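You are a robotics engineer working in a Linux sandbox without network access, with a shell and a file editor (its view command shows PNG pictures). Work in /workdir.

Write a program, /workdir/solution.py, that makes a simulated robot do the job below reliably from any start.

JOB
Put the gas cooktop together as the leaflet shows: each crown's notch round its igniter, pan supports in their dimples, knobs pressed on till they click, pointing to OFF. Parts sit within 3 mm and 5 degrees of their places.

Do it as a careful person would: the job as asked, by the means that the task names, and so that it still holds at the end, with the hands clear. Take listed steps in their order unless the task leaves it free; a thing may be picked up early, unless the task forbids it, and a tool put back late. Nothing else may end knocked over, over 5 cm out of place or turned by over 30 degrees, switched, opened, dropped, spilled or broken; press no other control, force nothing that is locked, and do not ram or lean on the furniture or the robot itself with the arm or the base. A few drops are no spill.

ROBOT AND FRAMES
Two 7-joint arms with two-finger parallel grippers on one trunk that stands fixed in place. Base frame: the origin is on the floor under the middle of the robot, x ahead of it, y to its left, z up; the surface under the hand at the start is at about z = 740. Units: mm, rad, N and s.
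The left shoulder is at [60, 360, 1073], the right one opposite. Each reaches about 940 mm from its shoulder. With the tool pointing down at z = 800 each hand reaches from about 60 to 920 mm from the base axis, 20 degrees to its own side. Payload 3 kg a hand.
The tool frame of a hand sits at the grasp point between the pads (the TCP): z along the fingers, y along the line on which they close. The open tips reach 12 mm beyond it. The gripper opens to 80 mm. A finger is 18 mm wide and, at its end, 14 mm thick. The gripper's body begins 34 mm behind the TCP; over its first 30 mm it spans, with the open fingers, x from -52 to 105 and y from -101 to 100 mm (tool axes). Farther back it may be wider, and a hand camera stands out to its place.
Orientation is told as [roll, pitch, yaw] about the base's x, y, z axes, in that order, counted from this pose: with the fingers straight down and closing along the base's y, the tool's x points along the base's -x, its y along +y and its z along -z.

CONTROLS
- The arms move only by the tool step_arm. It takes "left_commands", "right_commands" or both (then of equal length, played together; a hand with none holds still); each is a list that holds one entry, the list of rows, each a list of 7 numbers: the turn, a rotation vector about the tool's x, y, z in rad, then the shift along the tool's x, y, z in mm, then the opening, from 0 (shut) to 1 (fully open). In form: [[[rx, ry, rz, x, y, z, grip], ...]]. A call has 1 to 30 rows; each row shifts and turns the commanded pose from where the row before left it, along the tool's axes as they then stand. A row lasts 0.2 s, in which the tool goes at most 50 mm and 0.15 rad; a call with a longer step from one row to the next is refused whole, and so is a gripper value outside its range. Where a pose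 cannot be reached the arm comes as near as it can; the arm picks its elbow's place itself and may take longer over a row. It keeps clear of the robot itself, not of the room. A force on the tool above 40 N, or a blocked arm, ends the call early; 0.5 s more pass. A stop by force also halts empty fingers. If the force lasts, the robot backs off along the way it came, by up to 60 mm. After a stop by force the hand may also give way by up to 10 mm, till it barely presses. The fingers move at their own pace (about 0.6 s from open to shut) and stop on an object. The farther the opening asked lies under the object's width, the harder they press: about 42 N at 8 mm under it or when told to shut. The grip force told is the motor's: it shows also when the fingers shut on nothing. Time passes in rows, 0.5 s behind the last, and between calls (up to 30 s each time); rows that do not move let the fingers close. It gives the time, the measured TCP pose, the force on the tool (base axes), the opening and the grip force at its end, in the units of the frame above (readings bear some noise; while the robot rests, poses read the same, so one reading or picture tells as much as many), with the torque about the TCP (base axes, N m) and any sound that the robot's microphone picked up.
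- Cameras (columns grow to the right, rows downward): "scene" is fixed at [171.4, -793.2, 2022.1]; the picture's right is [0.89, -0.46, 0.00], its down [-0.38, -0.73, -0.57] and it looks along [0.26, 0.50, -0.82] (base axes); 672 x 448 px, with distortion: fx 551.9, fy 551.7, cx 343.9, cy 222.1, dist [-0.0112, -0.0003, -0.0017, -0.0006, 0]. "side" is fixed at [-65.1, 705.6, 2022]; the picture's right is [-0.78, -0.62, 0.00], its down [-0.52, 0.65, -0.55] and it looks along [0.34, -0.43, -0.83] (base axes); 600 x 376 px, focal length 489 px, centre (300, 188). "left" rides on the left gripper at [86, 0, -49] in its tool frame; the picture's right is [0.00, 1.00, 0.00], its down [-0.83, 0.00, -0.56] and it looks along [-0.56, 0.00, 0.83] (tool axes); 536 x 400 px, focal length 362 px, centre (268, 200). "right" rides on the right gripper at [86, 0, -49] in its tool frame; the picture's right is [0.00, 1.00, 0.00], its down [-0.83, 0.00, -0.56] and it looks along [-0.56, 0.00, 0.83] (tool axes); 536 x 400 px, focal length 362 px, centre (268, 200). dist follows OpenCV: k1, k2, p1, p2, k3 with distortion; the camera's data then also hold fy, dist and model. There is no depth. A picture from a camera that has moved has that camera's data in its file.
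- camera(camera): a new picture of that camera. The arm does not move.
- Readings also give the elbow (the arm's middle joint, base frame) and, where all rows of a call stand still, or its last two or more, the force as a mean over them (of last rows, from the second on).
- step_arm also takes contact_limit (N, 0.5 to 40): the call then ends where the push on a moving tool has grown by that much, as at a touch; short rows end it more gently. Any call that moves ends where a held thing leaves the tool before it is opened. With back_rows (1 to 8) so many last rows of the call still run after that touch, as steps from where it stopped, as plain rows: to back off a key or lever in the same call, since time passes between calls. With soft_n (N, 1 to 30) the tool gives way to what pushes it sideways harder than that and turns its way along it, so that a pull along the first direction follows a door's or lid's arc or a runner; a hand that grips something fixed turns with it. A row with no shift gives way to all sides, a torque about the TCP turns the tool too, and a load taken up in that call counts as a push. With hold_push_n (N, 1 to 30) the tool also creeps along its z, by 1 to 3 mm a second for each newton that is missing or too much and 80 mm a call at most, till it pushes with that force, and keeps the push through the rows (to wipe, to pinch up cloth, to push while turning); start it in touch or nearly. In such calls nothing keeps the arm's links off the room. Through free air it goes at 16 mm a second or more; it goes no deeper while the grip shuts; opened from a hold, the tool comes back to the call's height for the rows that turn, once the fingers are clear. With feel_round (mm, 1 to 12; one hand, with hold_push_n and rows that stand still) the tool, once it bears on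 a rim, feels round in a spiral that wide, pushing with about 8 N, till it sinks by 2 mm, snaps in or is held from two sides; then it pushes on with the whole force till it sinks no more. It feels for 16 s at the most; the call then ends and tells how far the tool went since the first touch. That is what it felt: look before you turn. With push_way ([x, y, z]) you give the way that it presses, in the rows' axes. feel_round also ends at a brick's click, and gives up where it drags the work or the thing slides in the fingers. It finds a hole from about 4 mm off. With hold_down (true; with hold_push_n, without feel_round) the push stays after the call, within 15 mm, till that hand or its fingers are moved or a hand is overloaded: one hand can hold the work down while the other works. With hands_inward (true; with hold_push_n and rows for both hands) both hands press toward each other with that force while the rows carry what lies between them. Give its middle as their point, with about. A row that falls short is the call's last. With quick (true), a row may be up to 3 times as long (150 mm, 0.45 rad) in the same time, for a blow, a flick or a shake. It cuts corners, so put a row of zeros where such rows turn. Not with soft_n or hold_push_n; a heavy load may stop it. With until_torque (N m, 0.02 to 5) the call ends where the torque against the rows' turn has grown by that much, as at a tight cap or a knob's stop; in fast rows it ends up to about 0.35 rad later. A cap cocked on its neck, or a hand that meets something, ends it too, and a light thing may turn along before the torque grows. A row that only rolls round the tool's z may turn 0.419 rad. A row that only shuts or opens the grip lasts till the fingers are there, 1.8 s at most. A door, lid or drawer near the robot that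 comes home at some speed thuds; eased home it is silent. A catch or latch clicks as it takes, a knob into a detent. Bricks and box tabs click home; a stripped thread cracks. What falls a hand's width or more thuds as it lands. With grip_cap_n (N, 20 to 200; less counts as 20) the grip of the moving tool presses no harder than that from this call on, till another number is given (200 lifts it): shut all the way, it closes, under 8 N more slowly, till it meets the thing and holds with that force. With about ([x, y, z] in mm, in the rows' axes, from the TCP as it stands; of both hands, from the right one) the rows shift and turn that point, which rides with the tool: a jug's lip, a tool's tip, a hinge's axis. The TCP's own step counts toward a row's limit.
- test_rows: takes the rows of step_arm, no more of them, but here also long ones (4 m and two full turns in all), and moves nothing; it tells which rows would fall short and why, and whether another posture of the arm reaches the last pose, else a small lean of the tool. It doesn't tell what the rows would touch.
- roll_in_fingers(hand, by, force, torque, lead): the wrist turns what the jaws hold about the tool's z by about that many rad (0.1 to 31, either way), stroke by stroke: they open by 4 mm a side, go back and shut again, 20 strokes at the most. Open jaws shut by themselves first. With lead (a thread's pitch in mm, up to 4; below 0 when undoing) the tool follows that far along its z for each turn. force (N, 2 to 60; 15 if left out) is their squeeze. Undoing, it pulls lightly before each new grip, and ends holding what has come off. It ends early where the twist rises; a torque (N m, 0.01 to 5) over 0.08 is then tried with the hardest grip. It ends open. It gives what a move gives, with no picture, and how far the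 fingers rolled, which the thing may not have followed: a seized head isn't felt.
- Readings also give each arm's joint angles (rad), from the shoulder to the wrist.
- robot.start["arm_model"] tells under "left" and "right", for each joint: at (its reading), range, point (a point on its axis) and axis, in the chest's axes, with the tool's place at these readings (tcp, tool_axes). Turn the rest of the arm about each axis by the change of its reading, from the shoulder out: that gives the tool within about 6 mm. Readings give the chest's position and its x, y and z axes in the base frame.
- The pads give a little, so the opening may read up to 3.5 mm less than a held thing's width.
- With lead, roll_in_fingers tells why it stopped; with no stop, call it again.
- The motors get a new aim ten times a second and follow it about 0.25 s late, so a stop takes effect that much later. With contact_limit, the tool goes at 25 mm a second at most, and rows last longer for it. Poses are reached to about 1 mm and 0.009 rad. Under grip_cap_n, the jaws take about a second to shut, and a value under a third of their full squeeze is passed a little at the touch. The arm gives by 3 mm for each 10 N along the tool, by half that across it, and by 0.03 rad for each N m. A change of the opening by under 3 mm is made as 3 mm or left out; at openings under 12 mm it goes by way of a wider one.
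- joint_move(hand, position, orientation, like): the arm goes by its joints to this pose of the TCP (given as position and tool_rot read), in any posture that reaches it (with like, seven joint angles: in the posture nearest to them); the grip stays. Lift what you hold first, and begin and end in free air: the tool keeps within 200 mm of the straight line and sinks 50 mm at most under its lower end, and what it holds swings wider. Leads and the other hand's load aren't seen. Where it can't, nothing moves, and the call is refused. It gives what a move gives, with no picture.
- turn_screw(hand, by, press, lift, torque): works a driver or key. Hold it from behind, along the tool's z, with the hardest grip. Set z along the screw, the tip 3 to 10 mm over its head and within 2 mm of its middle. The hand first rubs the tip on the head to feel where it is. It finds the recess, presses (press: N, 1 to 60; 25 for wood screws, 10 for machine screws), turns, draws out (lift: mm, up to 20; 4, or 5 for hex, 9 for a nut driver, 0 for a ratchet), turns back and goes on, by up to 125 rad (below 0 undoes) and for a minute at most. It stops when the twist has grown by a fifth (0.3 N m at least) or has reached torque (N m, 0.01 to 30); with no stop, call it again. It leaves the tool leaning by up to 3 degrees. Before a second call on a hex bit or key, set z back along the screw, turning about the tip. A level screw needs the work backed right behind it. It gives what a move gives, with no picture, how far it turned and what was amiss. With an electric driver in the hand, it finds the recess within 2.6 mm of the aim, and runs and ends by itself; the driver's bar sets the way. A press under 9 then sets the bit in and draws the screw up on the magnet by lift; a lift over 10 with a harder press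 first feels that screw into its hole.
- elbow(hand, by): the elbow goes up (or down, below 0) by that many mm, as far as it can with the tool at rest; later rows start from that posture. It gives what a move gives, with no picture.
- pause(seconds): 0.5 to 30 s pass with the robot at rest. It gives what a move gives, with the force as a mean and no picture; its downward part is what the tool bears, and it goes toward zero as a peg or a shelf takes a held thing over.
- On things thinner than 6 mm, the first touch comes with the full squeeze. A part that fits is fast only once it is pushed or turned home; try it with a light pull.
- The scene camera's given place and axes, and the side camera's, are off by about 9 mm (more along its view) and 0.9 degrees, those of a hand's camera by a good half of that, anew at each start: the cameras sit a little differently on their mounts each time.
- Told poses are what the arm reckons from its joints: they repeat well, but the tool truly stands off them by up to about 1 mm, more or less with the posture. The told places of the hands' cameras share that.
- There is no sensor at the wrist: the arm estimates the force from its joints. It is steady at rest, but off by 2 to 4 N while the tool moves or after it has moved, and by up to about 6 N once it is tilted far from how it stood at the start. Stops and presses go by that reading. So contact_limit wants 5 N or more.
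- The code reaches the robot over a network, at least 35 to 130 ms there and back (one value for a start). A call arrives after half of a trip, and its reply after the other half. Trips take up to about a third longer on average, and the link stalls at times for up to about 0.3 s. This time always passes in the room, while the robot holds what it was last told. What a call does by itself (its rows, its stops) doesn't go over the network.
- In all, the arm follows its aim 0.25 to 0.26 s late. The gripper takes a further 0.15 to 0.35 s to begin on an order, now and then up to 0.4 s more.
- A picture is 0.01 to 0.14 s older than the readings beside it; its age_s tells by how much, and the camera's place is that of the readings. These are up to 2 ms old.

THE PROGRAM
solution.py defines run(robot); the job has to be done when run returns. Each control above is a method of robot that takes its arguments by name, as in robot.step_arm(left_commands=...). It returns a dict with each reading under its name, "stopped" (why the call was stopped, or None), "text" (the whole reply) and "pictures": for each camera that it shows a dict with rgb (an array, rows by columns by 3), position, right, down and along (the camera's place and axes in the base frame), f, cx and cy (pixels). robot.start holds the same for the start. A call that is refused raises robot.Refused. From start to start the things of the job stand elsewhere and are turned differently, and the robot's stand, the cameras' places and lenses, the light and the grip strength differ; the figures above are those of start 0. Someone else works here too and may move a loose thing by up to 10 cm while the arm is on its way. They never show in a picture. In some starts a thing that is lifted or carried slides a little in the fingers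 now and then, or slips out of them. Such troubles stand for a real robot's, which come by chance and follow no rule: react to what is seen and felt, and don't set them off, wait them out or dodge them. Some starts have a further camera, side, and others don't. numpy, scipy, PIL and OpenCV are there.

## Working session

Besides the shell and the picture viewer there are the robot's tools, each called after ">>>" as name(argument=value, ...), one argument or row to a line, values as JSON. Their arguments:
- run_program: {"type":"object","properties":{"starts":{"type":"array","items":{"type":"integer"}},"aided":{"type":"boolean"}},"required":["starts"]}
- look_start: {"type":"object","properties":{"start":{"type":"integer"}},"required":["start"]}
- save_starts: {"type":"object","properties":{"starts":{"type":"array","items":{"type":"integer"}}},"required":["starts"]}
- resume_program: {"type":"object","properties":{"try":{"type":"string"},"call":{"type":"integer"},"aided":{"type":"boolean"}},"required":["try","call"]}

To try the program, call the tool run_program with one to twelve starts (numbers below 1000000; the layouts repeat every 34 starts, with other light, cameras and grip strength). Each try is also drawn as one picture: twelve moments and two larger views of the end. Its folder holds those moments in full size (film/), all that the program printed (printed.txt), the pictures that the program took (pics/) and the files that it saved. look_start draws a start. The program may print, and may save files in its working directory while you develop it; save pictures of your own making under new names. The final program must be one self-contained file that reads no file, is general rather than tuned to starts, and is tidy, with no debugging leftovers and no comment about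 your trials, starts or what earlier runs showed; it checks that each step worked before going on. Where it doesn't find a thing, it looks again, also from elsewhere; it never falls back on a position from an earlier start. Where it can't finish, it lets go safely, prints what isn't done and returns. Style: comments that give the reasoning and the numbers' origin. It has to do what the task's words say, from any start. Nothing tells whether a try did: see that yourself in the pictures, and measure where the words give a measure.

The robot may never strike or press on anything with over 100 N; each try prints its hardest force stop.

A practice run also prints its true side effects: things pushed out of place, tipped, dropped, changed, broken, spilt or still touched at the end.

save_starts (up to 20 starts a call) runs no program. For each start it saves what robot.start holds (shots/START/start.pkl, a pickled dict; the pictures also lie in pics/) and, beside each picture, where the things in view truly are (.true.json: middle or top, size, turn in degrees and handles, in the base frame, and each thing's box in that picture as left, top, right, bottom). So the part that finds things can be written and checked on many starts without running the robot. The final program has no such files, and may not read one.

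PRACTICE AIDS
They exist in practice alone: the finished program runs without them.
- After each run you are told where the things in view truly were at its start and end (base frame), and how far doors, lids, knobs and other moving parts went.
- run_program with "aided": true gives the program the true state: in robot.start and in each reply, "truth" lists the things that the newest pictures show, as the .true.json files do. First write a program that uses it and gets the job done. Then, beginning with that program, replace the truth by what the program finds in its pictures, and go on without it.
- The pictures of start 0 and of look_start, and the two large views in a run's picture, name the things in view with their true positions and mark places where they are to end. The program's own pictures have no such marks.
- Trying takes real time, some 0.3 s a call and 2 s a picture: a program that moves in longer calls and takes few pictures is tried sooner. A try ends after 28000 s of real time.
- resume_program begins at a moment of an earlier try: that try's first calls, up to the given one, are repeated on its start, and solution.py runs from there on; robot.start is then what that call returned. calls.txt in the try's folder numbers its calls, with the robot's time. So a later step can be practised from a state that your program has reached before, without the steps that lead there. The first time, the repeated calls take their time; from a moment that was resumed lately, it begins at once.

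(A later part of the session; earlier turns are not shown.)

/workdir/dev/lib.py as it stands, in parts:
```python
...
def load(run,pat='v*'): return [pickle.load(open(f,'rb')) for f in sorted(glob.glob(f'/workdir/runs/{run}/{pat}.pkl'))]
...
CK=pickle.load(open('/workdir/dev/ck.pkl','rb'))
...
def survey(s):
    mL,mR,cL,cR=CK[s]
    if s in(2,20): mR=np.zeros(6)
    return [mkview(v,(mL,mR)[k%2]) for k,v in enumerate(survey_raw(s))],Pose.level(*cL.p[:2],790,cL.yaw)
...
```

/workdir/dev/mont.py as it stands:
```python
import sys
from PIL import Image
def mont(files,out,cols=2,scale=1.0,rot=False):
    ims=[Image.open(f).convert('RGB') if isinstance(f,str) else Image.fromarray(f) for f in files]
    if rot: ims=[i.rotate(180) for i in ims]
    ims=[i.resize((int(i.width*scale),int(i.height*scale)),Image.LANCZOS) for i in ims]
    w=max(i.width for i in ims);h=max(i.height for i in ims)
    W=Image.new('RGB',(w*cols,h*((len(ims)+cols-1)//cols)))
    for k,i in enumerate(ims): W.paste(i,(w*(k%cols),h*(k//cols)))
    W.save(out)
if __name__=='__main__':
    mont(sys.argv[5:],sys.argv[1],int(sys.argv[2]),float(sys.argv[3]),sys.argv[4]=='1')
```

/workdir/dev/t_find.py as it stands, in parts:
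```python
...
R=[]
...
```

```bash
cd /workdir && cat src/40_arm.py src/50_room.py; cat dev/lib.py dev/build.py dev/dbg.py
```

```text
# ---------------------------------------------------------------------------- the arms

FULL_OPENING = 80.0
TOOL_DOWN = np.diag([-1.0, 1.0, -1.0])


class Setback(Exception):
    """A step didn't work; it may be tried again after a fresh look."""


def stance(point, yaw, lean=0.0):
    """A pose of the tool with the jaws closing level: x, y, z, yaw and lean.

    The camera looks toward the yaw, which is not wrapped since the wrist has end stops.
    A positive lean points the fingers the same way and brings the camera underneath.
    """
    return np.r_[point, yaw, lean].astype(float)


def tool_pose(at):
    return Pose(at[:3], turn(at[3] * UP) @ turn([0, -at[4], 0]) @ TOOL_DOWN)


def stance_of(tool, near_yaw):
    _, pitch, yaw = Rotation.from_matrix(tool.R @ TOOL_DOWN).as_euler("xyz")
    return stance(tool.p, near_yaw + wrap(yaw - near_yaw), -pitch)


def camera_stance(camera, yaw, tilt):
    """The stance that puts the camera at this point, looking that far off the vertical."""
    at = stance((0, 0, 0), yaw, tilt - CAMERA_TILT)
    return stance(camera - tool_pose(at)(CAMERA_IN_TOOL.p), *at[3:])


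def raised(at, by):
    return at + (0, 0, by, 0, 0)


def between(path, pace, turning=0.14):
    """Stances along a path, at most pace (mm) and turning (rad) apart, without the first one."""
    for start, end in zip(path, path[1:]):
        leg = end - start
        count = np.ceil(max(np.linalg.norm(leg[:3]) / pace, np.linalg.norm(leg[3:]) / turning, 1))
        yield from np.linspace(start, end, int(count) + 1)[1:]


class Arm:
    def __init__(self, robot, side):
        self.robot, self.side = robot, side
        self.outward = 1 if side == "left" else -1
        self.shoulder = np.add(robot.start["chest position"], robot.start["arm_model"][side]["point"][1])
        self.mount = np.zeros(6)
        self.read(robot.start)
        self.grip = self.opening        # the opening asked for
        self.load = None                # the part in the fingers
        self.hold = None                # its pose in the tool frame

    def read(self, reply):
        self.tool = Pose(np.array(reply[self.side + "_position"], float),
                         Rotation.from_euler("xyz", reply[self.side + "_tool_rot"]).as_matrix() @ TOOL_DOWN)
        # With the tool downward, the joints that turn about the vertical add up to its yaw.
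        joints = reply[self.side + "_joint angles"]
        self.at = stance_of(self.tool, joints[0] + joints[2] - joints[6])
        self.opening = reply[self.side + "_gripper_width"]
        self.heard = str(reply.get("heard", ""))

    def commands(self, stances):
        rows, last = [], self.tool
        for at in stances:
            step = last.inverse() * tool_pose(at)
            rows.append([*Rotation.from_matrix(step.R).as_rotvec(), *step.p,
                         np.clip(self.grip / FULL_OPENING, 0, 1)])
            last = tool_pose(at)
        return {self.side + "_commands": [np.array(rows).tolist()]}

    def play(self, stances, **options):
        """One call through these stances; tells why it was stopped, if it was."""
        reply = self.robot.step_arm(**self.commands(stances), **options)
        self.read(reply)
        return reply["stopped"]

    def move(self, *path, pace=45.0, **options):
        """Go through these stances in straight lines; two still rows let the arm settle."""
        stances = list(between([self.at, *path], pace))
        stances += stances[-1:] * 2
        for chunk in np.array_split(stances, np.ceil(len(stances) / 30)):
            stopped = self.play(chunk, **options)
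            if stopped:
                return stopped
            # The next chunk must begin within one row of where the arm is.
            if np.linalg.norm(self.at[:3] - chunk[-1][:3]) > 4 + (options.get("contact_limit") or 0) / 2:
                return "out of reach"
        return None

    def go(self, *path, **options):
        stopped = self.move(*path, **options)
        if stopped:
            raise Setback(f"the {self.side} arm was stopped: {stopped}")

    def can_follow(self, path):
        """Whether the robot itself finds the path within reach and clear of its own body."""
        stances = list(between([self.at, *path], 400.0, 1.2))
        return "fall short" not in self.robot.test_rows(**self.commands(stances))["text"]

    def set_jaws(self, opening):
        self.grip = opening
        self.play([self.at] * 4)

    def look(self):
        picture = self.robot.camera(camera=self.side)["pictures"][self.side]
        return View(picture, self.tool.p, self.opening, self.mount)

    def wrist(self, at):
        """The wrist's middle lies 210 mm behind the TCP and 88 mm aside, toward the shoulder."""
        along = tool_pose(at).R[:, 2]
        behind = at[:3] - 210 * along
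        aside = np.cross(along, np.cross(self.shoulder - behind, along))
        return behind + 88 * aside / np.linalg.norm(aside)

    def bearing(self, point):
        return np.arctan2(point[1] - self.shoulder[1], point[0] - self.shoulder[0])

    def strain(self, at):
        """0 for an easy stance, 1 at the edge of what the arm should be asked for.

        The wrist can be 173 to 719 mm from the shoulder, and the last joint turns 164 degrees
        either way from a middle that lies 45 degrees inward.
        """
        reach = np.linalg.norm(self.wrist(at) - self.shoulder)
        twist = abs(np.degrees(at[3] - self.bearing(at)) + 45 * self.outward)
        return max((reach - 640) / 68, (260 - reach) / 75, (twist - 110) / 45, 0)

    def yaws_like(self, yaw, point):
        """The one way of reaching this yaw that lies nearest to the middle of the wrist's range."""
        middle = self.bearing(point) - np.radians(45) * self.outward
        return middle + wrap(yaw - middle)


# ---------------------------------------------------------------------------- keeping clear

MARGINS = (2.5, 5.0, 10.0, 17.5)


def skin(xs, ys, zs, spacing):
    """Points all over the faces of a box."""
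    points = box(*[np.linspace(*span, int(abs(span[1] - span[0]) / spacing) + 2) for span in (xs, ys, zs)])
    return points[(np.isclose(points, points.min(axis=0)) | np.isclose(points, points.max(axis=0))).any(axis=1)]


# The hand in the tool frame: its body, which widens toward the flange, the plug on one side of
# it, the camera and its bracket on the other, and the last link with its handle.
HAND = np.vstack([skin((-22, 22), (-103, 103), (-34, -55), 7), skin((-32, 32), (-103, 103), (-55, -110), 14),
                  skin((-53, -22), (-17, 17), (-44, -82), 7), skin((72, 112), (-16, 16), (-46, -85), 7),
                  skin((22, 72), (-16, 16), (-58, -85), 9), lathe([(70, -110), (90, -110), (90, -155)])])
BALL = lathe([(62 * np.sin(angle), -62 * np.cos(angle)) for angle in (0.2, 0.6, 1.0, 1.5)], sides=20)


@lru_cache
def hand_points(opening):
    inner = opening / 2
    finger = np.vstack([skin((-9, 9), (inner, inner + 15), (12.5, -5), 5),
                        skin((-11, 11), (inner + 8, inner + 21), (-5, -14), 6),
                        skin((-12, 12), (inner + 10, inner + 27), (-14, -34), 6)])
    return np.vstack([finger, finger * (1, -1, 1), HAND])


@lru_cache
def part_points(kind):
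    if kind is SUPPORT:
        return np.vstack([skin(*zip(piece.points.min(axis=0), piece.points.max(axis=0)), 7)
                          for piece in kind.shape])
    return lathe([(radius, 0) for radius in np.linspace(2, kind.radius, 6)], sides=24)


def arm_points(arm, at, opening, load=None):
    """Points of the hand, of what it holds (in the tool frame), and of the wrist and forearm."""
    wrist = arm.wrist(at)
    # The elbow stands higher than the shoulder.
    forearm = arm.shoulder + 120 * UP - wrist
    balls = [BALL + wrist + along * forearm / np.linalg.norm(forearm) for along in (0, 80, 160)]
    hand = hand_points(round(opening)) if load is None else np.vstack([hand_points(round(opening)), load])
    return np.vstack([tool_pose(at)(hand), *balls])


class Relief:
    """The heights of what stands on the table, grown by each of the margins.

    A hand that is clear of these heights is also clear all the way straight up.
    """
    CELL = 2.5
    CORNER = np.array([-100.0, -1100.0])

    def __init__(self, bodies):
        heights = np.zeros((640, 960), np.float32)
        for body in sorted(bodies, key=lambda points: points[:, 2].max()):
            hull = cv2.convexHull(np.round((body[:, :2] - self.CORNER) / self.CELL)[:, ::-1].astype(np.int32))
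            cv2.fillConvexPoly(heights, hull, float(body[:, 2].max()))
        self.grown = {}
        for margin in MARGINS:
            size = 2 * round(margin / self.CELL) + 1
            disc = cv2.getStructuringElement(cv2.MORPH_ELLIPSE, (size, size))
            self.grown[margin] = cv2.dilate(heights, disc) + 0.7 * margin

    def shortfall(self, points, margin):
        """How far the points have to be raised to keep the margin; below zero if they do."""
        cells = np.round((points[:, :2] - self.CORNER) / self.CELL).astype(int)
        heights = self.grown[margin]
        return (heights[tuple(np.clip(cells, 0, np.subtract(heights.shape, 1)).T)] - points[:, 2]).max()

    def clearance(self, points):
        return max((margin for margin in MARGINS if self.shortfall(points, margin) <= 0), default=0.0)


def stance_cost(arm, at, opening, relief, load=None):
    """How awkward a stance is, counting the way straight down to it; infinite if it won't do."""
    strain = max(arm.strain(at), arm.strain(raised(at, 80)))
    if strain > 1:
        return np.inf
    # With the hand leaning, the camera or the plug comes down toward the table.
    if tool_pose(at)(HAND)[:, 2].min() < TABLE_Z + 6:
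        return np.inf
    clearance = relief.clearance(arm_points(arm, at, opening, load))
    if not clearance:
        return np.inf
    across = max(0, -arm.outward * at[1]) / 300
    return 20 / clearance + 2 * strain ** 2 + 5 * abs(at[4]) + across + 0.1 * abs(at[3] - arm.bearing(at))


def routes(arm, goal, relief, lowest):
    """Ways to the goal, the best first: straight up, across on one level, straight down.

    The way across may draw back toward the robot at either end, to pass round the leaflet,
    and the hand turns between those two points.
    """
    load = None if arm.load is None else arm.hold(part_points(arm.load.kind))
    opening = max(arm.grip, arm.opening)
    found = []
    shifts = [(0, 0), (-70, 0), (-150, 0), (-250, 0), (0, 90 * arm.outward), (100, 0)]
    for first, last in product(shifts, repeat=2):
        flat = [arm.at, arm.at + (*first, 0, 0, 0), goal + (*last, 0, 0, 0), goal]
        flat = [np.r_[at[:2], 0, at[3:]] for at in flat]
        steps = [flat[0], *between(flat, 15.0, 0.12)]
        # Near its ends the way may be as tight as the ends are.
        away = [min(np.linalg.norm((at - end) * (1, 1, 0, 100, 100)) for end in (flat[0], flat[-1])) for at in steps]
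        margins = [MARGINS[int(min(distance / 15, 3))] for distance in away]
        level = max(lowest, *(relief.shortfall(arm_points(arm, raised(at, lowest), opening, load), margin) + lowest
                              for at, margin in zip(steps, margins)))
        heights = np.maximum(level, np.linspace(min(arm.at[2], level + 150), goal[2], 2))
        path = [raised(at, height) for at, height in zip(flat, np.repeat(heights, 2))] + [goal]
        if max(arm.strain(at) for at in between(path, 40.0, 0.3)) <= max(1.1, arm.strain(arm.at)):
            found.append((4 * level + np.abs(first).sum() + np.abs(last).sum(), path))
            if level == lowest:
                break
    return [path for _, path in sorted(found, key=lambda entry: entry[0])]


import glob,pickle,os,sys,time
sys.path.insert(0,'/workdir/dev')
from mont import mont
_src=''.join(open(f).read() for f in sorted(glob.glob('/workdir/src/*.py')))
open('/workdir/dev/_all.py','w').write(_src)
from _all import *
TR=pickle.load(open('/workdir/dev/truth.pkl','rb'))
def load(run,pat='v*'): return [pickle.load(open(f,'rb')) for f in sorted(glob.glob(f'/workdir/runs/{run}/{pat}.pkl'))]
def mkview(v,mount=np.zeros(6)): return View(v['pic'],v['p'],v.get('w',80.),mount)
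def survey_raw(s): return load(os.path.basename(glob.glob(f'/workdir/runs/0[01]*_start{s+34}')[0]),'s[0-3]*')
def overlay(view,shape,pose,z=3,crop=True,gamma=.7,im=None,pad=25):
    pl,px,n,e=outline(view,shape,pose,None)
    if im is None: im=cv2.resize((255*(view.rgb/255)**gamma).astype(np.uint8),None,fx=z,fy=z,interpolation=cv2.INTER_CUBIC)
    for p in px: cv2.circle(im,tuple(int(round(((c+.5)*z-.5)*4)) for c in p),3,(0,255,0),-1,shift=2)
    if crop and len(px):
        a=np.maximum((px.min(0)-pad)*z,0).astype(int); b=((px.max(0)+pad)*z).astype(int); im=im[a[1]:b[1],a[0]:b[0]]
    return np.ascontiguousarray(im[::-1,::-1]) if crop is not None else im
CK=pickle.load(open('/workdir/dev/ck.pkl','rb'))
KIND={'large burner crown':CROWNS['large'],'small burner crown':CROWNS['small'],'large burner cap':CAPS['large'],'small burner cap':CAPS['small'],'spindle seal':SEAL,'cooktop knob':KNOB,'pan support':SUPPORT}
def survey(s):
    mL,mR,cL,cR=CK[s]
    if s in(2,20): mR=np.zeros(6)
    return [mkview(v,(mL,mR)[k%2]) for k,v in enumerate(survey_raw(s))],Pose.level(*cL.p[:2],790,cL.yaw)
def truth_pose(t):
    return Pose.level(*t['centre'][:2],t['foot_top_z'][0],np.radians(t['yaw']+(90 if 'knob' in t['name'] else -90 if 'crown' in t['name'] else 0)))
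import glob,sys
src=''.join(open(f).read() for f in sorted(glob.glob('/workdir/src/*.py')))
for extra in sys.argv[1:]: src+='\n\n'+open(extra).read()
open('/workdir/solution.py','w').write(src.rstrip()+'\n')
print(len(src.splitlines()),'lines')
import pickle
def snap(A,name):
    c=A.robot.camera(camera=A.side)
    pickle.dump(dict(pic=c['pictures'][A.side],p=A.tool.p,R=A.tool.R,w=A.opening,truth=c.get('truth'),side=A.side,at=A.at),open(name+'.pkl','wb'))
    return c
def say(A,tag):
    r=A.reply
    print(tag,np.round(A.at[:3],1),np.round(np.degrees(A.at[3:]),1),'f',A.force,'w',A.opening,r[A.side+'_finger_force'],str(r['stopped'])[:40],[ (k,str(r[k])[:200]) for k in r if not k.startswith(('left','right','chest','stopped')) and k not in('text','pictures','truth','time')])
def tr(c,name): print('   ',[(t['centre'],t['tilt']) for t in c['truth'] if name in t['name']])
```

View /workdir/start0/pics/000_scene.png

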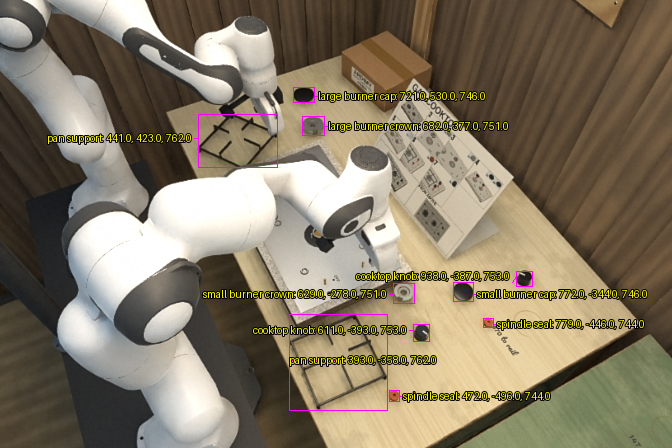

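```bash
cd /workdir && cat dev/exp1.py dev/t_find2.py; ls runs | tail -8; ls runs/012_start1 | head -30; python - <<'E'
import pickle
TR=pickle.load(open('dev/truth.pkl','rb'))
for t in TR[0]: print(t)
E
```

```text
import pickle
def snap(A,name):
    c=A.robot.camera(camera=A.side)
    pickle.dump(dict(pic=c['pictures'][A.side],p=A.tool.p,R=A.tool.R,w=A.opening,truth=c.get('truth'),side=A.side,at=A.at),open(name+'.pkl','wb'))
    return c
def say(A,tag):
    r=A.reply
    print(tag,np.round(A.at[:3],1),np.round(np.degrees(A.at[3:]),1),'f',A.force,'tq',r[A.side+'_wrist_torque'],'w',A.opening,r[A.side+'_finger_force'],r['stopped'],[ (k,r[k]) for k in r if not k.startswith(('left','right','chest')) and k not in('text','pictures','truth','stopped','time')])
def run(robot):
    L,R=Arm(robot,'left'),Arm(robot,'right')
    ck=Pose.level(555.6,-35.2,790)
    rad=np.radians
    def job(A,name,xy,z,yaw,opening,cap,to,zt,yaw2,press=0,off=0):
        g=stance([*xy,z],rad(yaw)); g[:3]-=off*heading(g[3])
        A.grip=opening
        A.move(stance([*A.at[:2],900],A.at[3]),stance([*g[:2],900],g[3]),raised(g,60)); snap(A,name+'0')
        A.move(g,pace=15); snap(A,name+'1')
        A.set_jaws(0,grip_cap_n=cap); say(A,name+' grip')
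        h=stance(ck([*to,0])+(0,0,z-740+zt),rad(yaw2)); h[:3]-=off*heading(h[3])
        A.move(stance([*g[:2],z+110],g[3]),pace=25); say(A,'lift'); snap(A,name+'2')
        A.move(stance([*h[:2],z+110],h[3]),raised(h,30),pace=30); say(A,'hover'); snap(A,name+'3')
        A.move(raised(h,-4),pace=3,contact_limit=7); say(A,'down'); snap(A,name+'4')
        if press:
            for n in (12,25):
                A.play([np.zeros(6)]*15,hold_push_n=n); say(A,'press%d'%n); print(A.reply['text'][-300:])
            snap(A,name+'5')
        A.set_jaws(opening); say(A,'open')
        A.move(raised(h,25),pace=15); say(A,'up'); snap(A,name+'6')
        A.move(stance([*h[:2],900],h[3])); c=snap(A,name+'7')
    R.move(stance([400,-450,950],0))
    job(L,'a',(647,366),762,-163,80,25,(0,195),4,0)
    job(L,'c',(712,493),754.5,0,80,25,(0,195),23,0)
    L.move(stance([450,500,950],0))
    job(R,'b',(707,-287),762,-50,70,25,(0,0),4,0)
    job(R,'d',(792,-351),754.5,0,70,25,(0,0),23,0)
    job(R,'f',(442,-349),784,-2,30,200,(0,0),0,0,off=39)
    R.move(stance([400,-450,950],0))
    job(L,'e',(490,450),784,2,30,200,(0,195),0,0,off=-39)
    L.move(stance([450,500,950],0))
    job(R,'g',(667,-519),754,0,40,25,(55,-143),0,0,press=1)
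    job(R,'h',(573,-300),754,90,40,25,(-55,-143),0,90,press=1)
    job(R,'i',(673,-375),764,184,55,200,(55,-143),0,90,press=1)
    job(R,'j',(865,-341),764,83,55,200,(-55,-143),0,0,press=1)
import sys; sys.path.insert(0,'/workdir/dev')
from lib import *
np.set_printoptions(precision=2,suppress=True,linewidth=200)
R=pickle.load(open('/tmp/r1.pkl','rb'))+pickle.load(open('/tmp/r2.pkl','rb'))
for k in ROUND_KINDS+[SUPPORT]:
    best=[]
    for s in range(34):
        for i,x in enumerate(TR[s]):
            if KIND.get(x['name']) is k:
                m=[r for r in R if r['s']==s and r['tp']==i]
                if not m: print('MISS',s,k.name,x['centre']); continue
                b=max(m,key=lambda r:r['m']); best.append([b['m'],*b['dbg'],s])
    fp=np.array([[r['m'],*r['dbg'],r['s']] for r in R if r['kind']==k.name and r['tp']<0]).reshape(-1,5)
    best=np.array(best)
    print(k.name,'worst TP',best[np.argsort(best[:,0])[:2]].round(2).tolist(),'minring %.2f'%best[:,1].min(),'\n   FP',len(fp),fp[np.argsort(-fp[:,0])[:3]].round(2).tolist())
011_start63
011_start64
011_start65
011_start66
011_start67
012_start1
013_start1
014_start4
a0.pkl
a1.pkl
a2.pkl
a3.pkl
a4.pkl
a6.pkl
a7.pkl
b0.pkl
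b1.pkl
b2.pkl
b3.pkl
b4.pkl
b6.pkl
b7.pkl
c0.pkl
c1.pkl
c2.pkl
c3.pkl
c4.pkl
c6.pkl
c7.pkl
calls.txt
d0.pkl
d1.pkl
d2.pkl
d3.pkl
d4.pkl
d6.pkl
d7.pkl
e0.pkl
{'name': 'large burner crown', 'centre': [682.0, 377.0, 751.0], 'size': [69.0, 69.0, 22.0], 'yaw': -13.0, 'tilt': 0, 'foot_top_z': [740.0, 762.0], 'box': [162, 203, 186, 225]}
{'name': 'large burner cap', 'centre': [721.0, 530.0, 746.0], 'size': [72.0, 72.0, 12.0], 'yaw': -128.0, 'tilt': 0, 'foot_top_z': [740.0, 752.0], 'box': [113, 232, 139, 255]}
{'name': 'pan support', 'centre': [441.0, 423.0, 762.0], 'size': [181.0, 181.0, 44.0], 'yaw': 33.0, 'tilt': 0, 'foot_top_z': [740.0, 784.0], 'box': [182, 240, 258, 309]}
{'name': 'spindle seal', 'centre': [779.0, -446.0, 744.0], 'size': [23.0, 24.0, 9.0], 'yaw': -48.0, 'tilt': 0, 'foot_top_z': [740.0, 749.0], 'box': [314, 53, 321, 59]}
{'name': 'small burner crown', 'centre': [629.0, -278.0, 751.0], 'size': [51.0, 51.0, 22.0], 'yaw': -55.0, 'tilt': 0, 'foot_top_z': [740.0, 762.0], 'box': [315, 91, 329, 103]}
{'name': 'small burner cap', 'centre': [772.0, -344.0, 746.0], 'size': [54.0, 54.0, 12.0], 'yaw': 82.0, 'tilt': 0, 'foot_top_z': [740.0, 752.0], 'box': [295, 65, 309, 76]}
{'name': 'pan support', 'centre': [393.0, -358.0, 762.0], 'size': [181.0, 181.0, 44.0], 'yaw': 177.0, 'tilt': 0, 'foot_top_z': [740.0, 784.0], 'box': [354, 88, 427, 148]}
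{'name': 'spindle seal', 'centre': [472.0, -496.0, 744.0], 'size': [23.0, 24.0, 9.0], 'yaw': -109.0, 'tilt': 0, 'foot_top_z': [740.0, 749.0], 'box': [389, 82, 396, 89]}
{'name': 'cooktop knob', 'centre': [938.0, -387.0, 753.0], 'size': [38.0, 38.0, 26.0], 'yaw': 33.0, 'tilt': 0, 'foot_top_z': [740.0, 766.0], 'box': [271, 39, 280, 50]}
{'name': 'cooktop knob', 'centre': [611.0, -393.0, 753.0], 'size': [38.0, 38.0, 26.0], 'yaw': -161.0, 'tilt': 0, 'foot_top_z': [740.0, 766.0], 'box': [340, 76, 350, 88]}
{'name': 'leaflet', 'centre': [871.0, -27.0, 873.0], 'size': [420.0, 193.0, 265.0], 'yaw': -86.0, 'tilt': 0, 'foot_top_z': [740.0, 1005.0]}
```

```bash
cd /workdir && cat dev/mont.py && python - <<'E'
import sys; sys.path.insert(0,'dev')
from lib import *
ims=[]
for n in ['a0','a1','a3','c3','e0','e3','g0','g3','i0','i1','i3','i6']:
    v=pickle.load(open(f'runs/012_start1/{n}.pkl','rb'))
    im=np.ascontiguousarray(v['pic']['rgb'][::-1,::-1]); cv2.putText(im,n,(5,390),0,1,(255,255,0),2); ims.append(im)
im=np.vstack([np.hstack(ims[i:i+4]) for i in range(0,12,4)])
cv2.imwrite('v/m.png',cv2.resize(im,None,fx=.75,fy=.75,interpolation=cv2.INTER_AREA)[...,::-1])
print(set(t['foot_top_z'][0] for s in TR for t in (TR[s] if isinstance(TR,dict) else s)))
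c=np.array([[*CK[s][2].p[:2],np.degrees(CK[s][2].yaw)] for s in range(34)]); print(c.min(0),c.max(0))
E
```

```text
import sys
from PIL import Image
def mont(files,out,cols=2,scale=1.0,rot=False):
    ims=[Image.open(f).convert('RGB') if isinstance(f,str) else Image.fromarray(f) for f in files]
    if rot: ims=[i.rotate(180) for i in ims]
    ims=[i.resize((int(i.width*scale),int(i.height*scale)),Image.LANCZOS) for i in ims]
    w=max(i.width for i in ims);h=max(i.height for i in ims)
    W=Image.new('RGB',(w*cols,h*((len(ims)+cols-1)//cols)))
    for k,i in enumerate(ims): W.paste(i,(w*(k%cols),h*(k//cols)))
    W.save(out)
if __name__=='__main__':
    mont(sys.argv[5:],sys.argv[1],int(sys.argv[2]),float(sys.argv[3]),sys.argv[4]=='1')
{740.0}
[ 4.01370164e+02 -1.38817859e+02 -1.56140149e-01] [6.08204560e+02 2.69212016e+02 8.74549680e-02]
```

View /workdir/v/m.png

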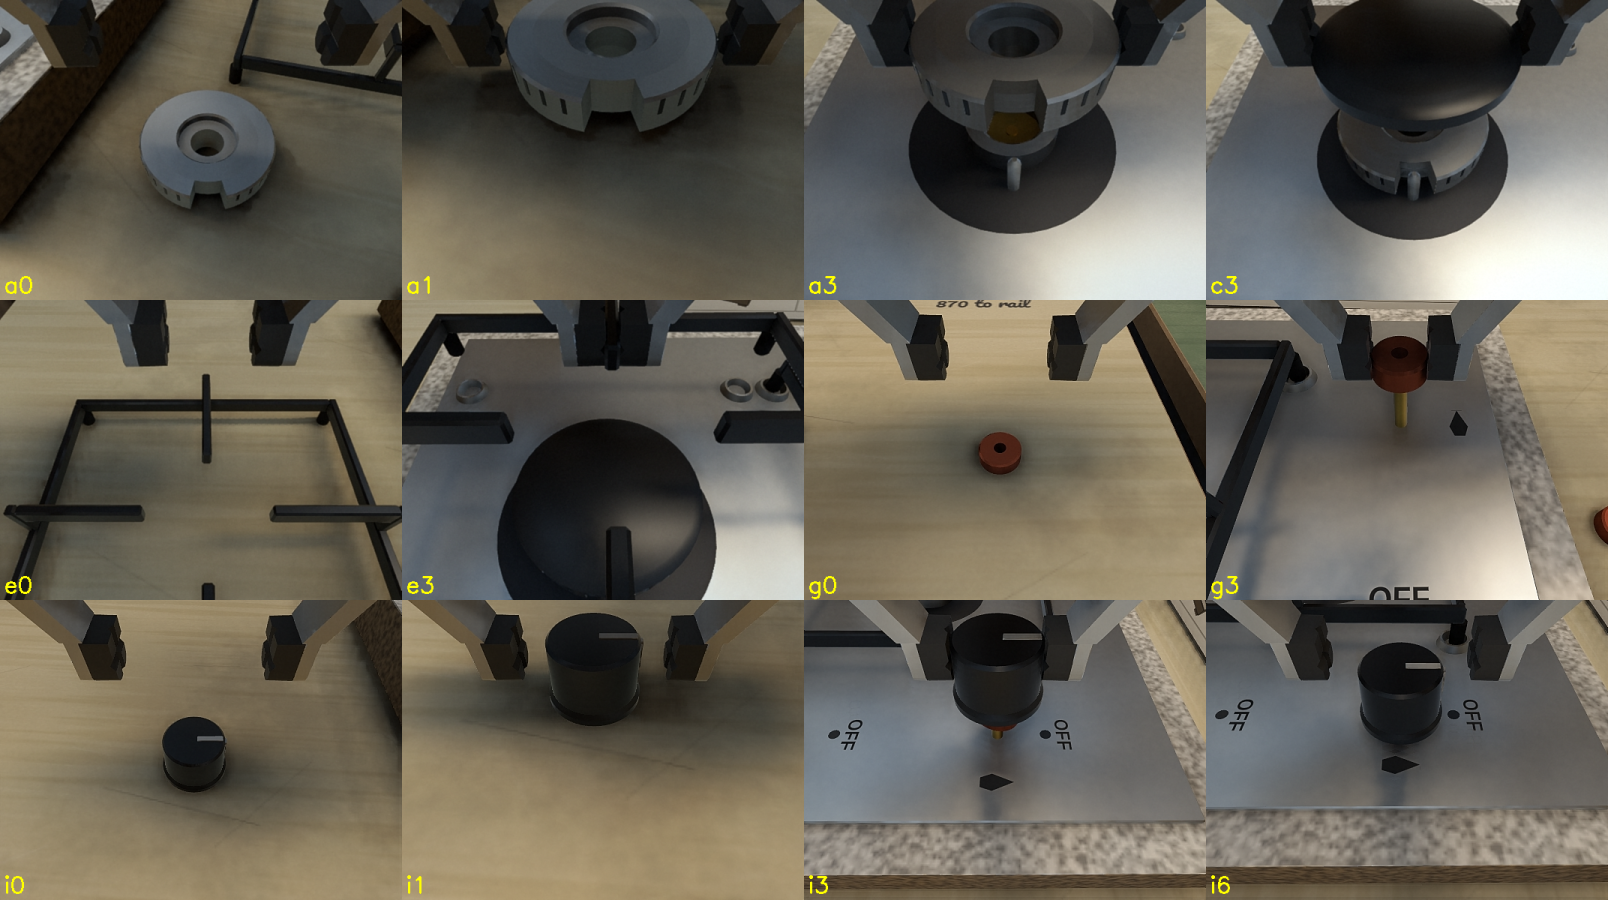

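```bash
cd /workdir && cat dev/t_find.py; cat runs/012_start1/printed.txt | cut -c1-170 | grep -E "grip|down|press" | head -50; ls runs/011_start67; python - <<'E'
import sys; sys.path.insert(0,'dev')
from lib import *
np.set_printoptions(precision=1,suppress=True,linewidth=200)
for s in (0,4):
    vs,ck=survey(s); print(ck.p)
    for v in vs: print(v.camera.p, np.degrees(np.arccos(-v.camera.R[2,2])).round(), v.tool.p)
E
```

```text
import sys; sys.path.insert(0,'/workdir/dev')
from lib import *
R=[]
for s in map(int,sys.argv[2:]):
    vs,ck=survey(s)
    f=find_leaflet([vs[k] for k in (2,3,4,5)],ck); lf=f.pose
    screens=[ck(box(*SLAB)),lf(LEAFLET[0].points)]
    for k,v in enumerate(vs):
        mid=v.camera.p+v.camera.R[:,2]*(v.camera.p[2]-740)/-v.camera.R[2,2]
        for p in find_parts(v,ROUND_KINDS+[SUPPORT],mid,420,740,screens):
            q=ck.inverse()(p.pose.p)
            if TABLE[0][0]<q[0]<TABLE[0][1] and TABLE[1][0]<q[1]<TABLE[1][1]:
                tp=[i for i,x in enumerate(TR[s]) if KIND.get(x['name']) is p.kind and np.hypot(*(p.pose.p[:2]-x['centre'][:2]))<20]
                R.append(dict(s=s,v=k,kind=p.kind.name,tp=tp[0] if tp else -1,dbg=getattr(p,'dbg',(0,0,0)),m=p.match,pose=(p.pose.p,p.pose.yaw),lf=lf))
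pickle.dump(R,open(sys.argv[1],'wb'))
a grip [647.2 366.3 762. ] [-1.63e+02 -1.00e-01] f [ 0.5  0.8 -0.4] tq [0.01, -0.01, 0.06] w 69.0 26.2 None []
down [555.7 160.  821.4] [0.1 0.1] f [-0.6  0.1 -0.4] tq [0.13, 0.01, 0.13] w 69.0 26.3 stopped in row 11 (left hand): the force on the tool changed by as much as was ask
c grip [711.5 492.7 754.7] [ 0.1 -0.2] f [-0.8  0.5 -2.1] tq [-0.1, -0.03, 0.27] w 70.6 26.5 None []
down [556.1 160.3 825.3] [-0.1 -0. ] f [0.3 0.5 2.4] tq [-0.06, 0.02, 0.18] w 70.6 26.3 None []
b grip [ 707.  -287.7  761.9] [-50.4  -0. ] f [ 1.1 -1.2 -0.8] tq [0.13, 0.21, 0.07] w 50.7 25.8 None []
down [556.1 -35.4 814.9] [0.  0.3] f [2.6 0.4 5. ] tq [0.02, 0.17, 0.02] w 50.7 25.9 None []
d grip [ 791.9 -350.4  754.8] [-0.3  0.1] f [1.1 0.1 1. ] tq [-0.11, 0.21, 0.07] w 53.0 21.6 None []
down [555.8 -35.3 825.6] [-0.3 -0. ] f [ 2.5 -2.2  4.9] tq [0.13, 0.59, -0.06] w 53.0 21.9 None []
f grip [ 402.8 -347.6  783.5] [-1.8 -0.3] f [ 1.  -2.3  1.6] tq [0.15, 0.13, 0.07] w 4.7 44.0 None []
down [516.8 -35.1 833.7] [ 0.1 -0.1] f [ 2.8 -0.7 -2.7] tq [0.06, 0.48, 0.08] w 4.7 44.3 stopped in row 13 (right hand): the force on the tool changed by as much as was a
e grip [528.5 451.2 784.8] [ 2.  -0.1] f [-1.7  1.5 -0.6] tq [-0.26, -0.33, 0.02] w 4.7 44.1 None []
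down [594.4 160.2 834.7] [ 0.1 -0.2] f [-1.   1.1 -3.6] tq [-0.02, -0.24, 0.24] w 4.7 44.2 stopped in row 13 (left hand): the force on the tool changed by as much as was 
g grip [ 666.1 -519.3  754.1] [0.1 0.1] f [ 2.2 -2.1  1. ] tq [0.03, 0.34, 0.07] w 21.1 24.0 None []
down [ 611.2 -177.8  826.7] [ 0.  -0.3] f [ 1.  -1.3  0.2] tq [0.02, 0.31, 0.08] w 21.1 23.8 stopped in row 5 (right hand): the force on the tool changed by as much as wa
press12 [ 611.1 -177.9  825.6] [ 0.  -0.3] f [-3.8 -3.2 10.8] tq [0.02, 0.39, 0.09] w 21.1 24.0 None []
press25 [ 611.4 -177.9  819.4] [0.  0.3] f [-8.4 -6.1 25.7] tq [-0.13, 0.22, 0.07] w 22.2 25.0 None []
h grip [ 573.5 -299.9  754.5] [89.9 -0. ] f [-0.5  0.7  0.6] tq [-0.06, 0.15, 0.1] w 0.0 18.9 None []
down [ 500.5 -178.2  826.3] [90.2  0.1] f [ 0.4 -0.2  1.7] tq [-0.05, 0.11, 0.02] w 0.0 18.1 stopped in row 5 (right hand): the force on the tool changed by as much as wa
press12 [ 500.5 -178.2  826.3] [90.2  0.1] f [-3.2 -1.9 11.7] tq [-0.06, 0.15, 0.04] w 0.0 18.4 None []
press25 [ 500.5 -178.2  826.3] [90.2 -0. ] f [-7.4 -3.5 24.1] tq [-0.1, 0.19, 0.02] w 0.0 18.6 None []
i grip [ 672.8 -374.7  763.7] [184.1  -0. ] f [ 1.8 -0.3  2.1] tq [-0.12, 0.35, -0.06] w 33.5 43.9 None []
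down [ 610.9 -178.2  817.1] [89.6  0.1] f [0.8 1.  0.9] tq [-0.1, 0.2, 0.07] w 33.5 44.0 stopped in row 12 (right hand): the force on the tool changed by as much as was a
press12 [ 611.2 -177.9  816.9] [89.6  0.1] f [-1.5  1.1 10.9] tq [-0.13, 0.26, 0.07] w 33.5 43.5 None []
press25 [ 610.6 -177.9  815.5] [89.5  0.1] f [-8.8 -2.5 25.2] tq [-0.22, 0.32, -0.03] w 33.5 44.1 None [('heard', 'snap')]
j grip [ 863.8 -341.2  788. ] [82.8 -0. ] f [ 1.  -0.6  0.3] tq [-0.05, 0.23, 0.09] w 0.0 34.2 None []
down [ 499.8 -179.2  826.4] [ 0.2 -0. ] f [ 0.6 -1.1  1.7] tq [0.01, 0.14, 0.09] w 0.0 34.3 stopped in row 9 (right hand): the force on the tool changed by as much as was
press12 [ 499.8 -179.3  826.3] [0.2 0.1] f [-2.7 -2.8 11.4] tq [0.0, 0.19, 0.09] w 0.0 34.2 None []
press25 [ 499.9 -179.2  826.3] [ 0.2 -0. ] f [-7.3 -4.7 23.9] tq [0.0, 0.2, 0.1] w 0.0 34.1 None []
calls.txt
film
film.png
pics
printed.txt
s0L.pkl
s0R.pkl
s1L.pkl
s1R.pkl
s2L.pkl
s2R.pkl
s3L.pkl
s3R.pkl
solution.py
[505.  -33.8 790. ]
[ 397.8  209.3 1270.1] 5.0 [ 451.6  209.6 1185.8]
[ 399.6 -469.9 1267. ] 5.0 [ 451.3 -469.8 1184.9]
[ 587.5  208.7 1268.3] 20.0 [ 661.   209.2 1200.5]
[ 590.6 -469.4 1267.6] 19.0 [ 661.6 -469.3 1201.4]
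[ 588.5  560.  1268.6] 20.0 [ 662.   560.2 1200.8]
[ 590.1 -131.  1268.7] 20.0 [ 661.3 -130.4 1202.8]
[ 397.7  560.2 1269.8] 5.0 [ 451.   560.3 1185.2]
[ 399.8 -130.  1268. ] 5.0 [ 451.3 -129.7 1185.8]
[403.1 -32.2 790. ]
[ 398.3  210.5 1276.8] 5.0 [ 451.   210.6 1185.6]
[ 399.4 -470.2 1273. ] 5.0 [ 451.5 -470.4 1185.9]
[ 587.2  210.1 1275. ] 20.0 [ 661.   210.6 1199.9]
[ 588.4 -469.6 1271. ] 20.0 [ 661.2 -469.7 1200.3]
[ 587.7  559.1 1276.5] 20.0 [ 661.5  559.6 1201.5]
[ 588.6 -128.5 1271.6] 20.0 [ 661.4 -129.3 1200.9]
[ 398.   559.3 1275.3] 5.0 [ 450.7  559.5 1184.1]
[ 399.3 -130.3 1271.5] 5.0 [ 451.3 -130.6 1184.3]
```

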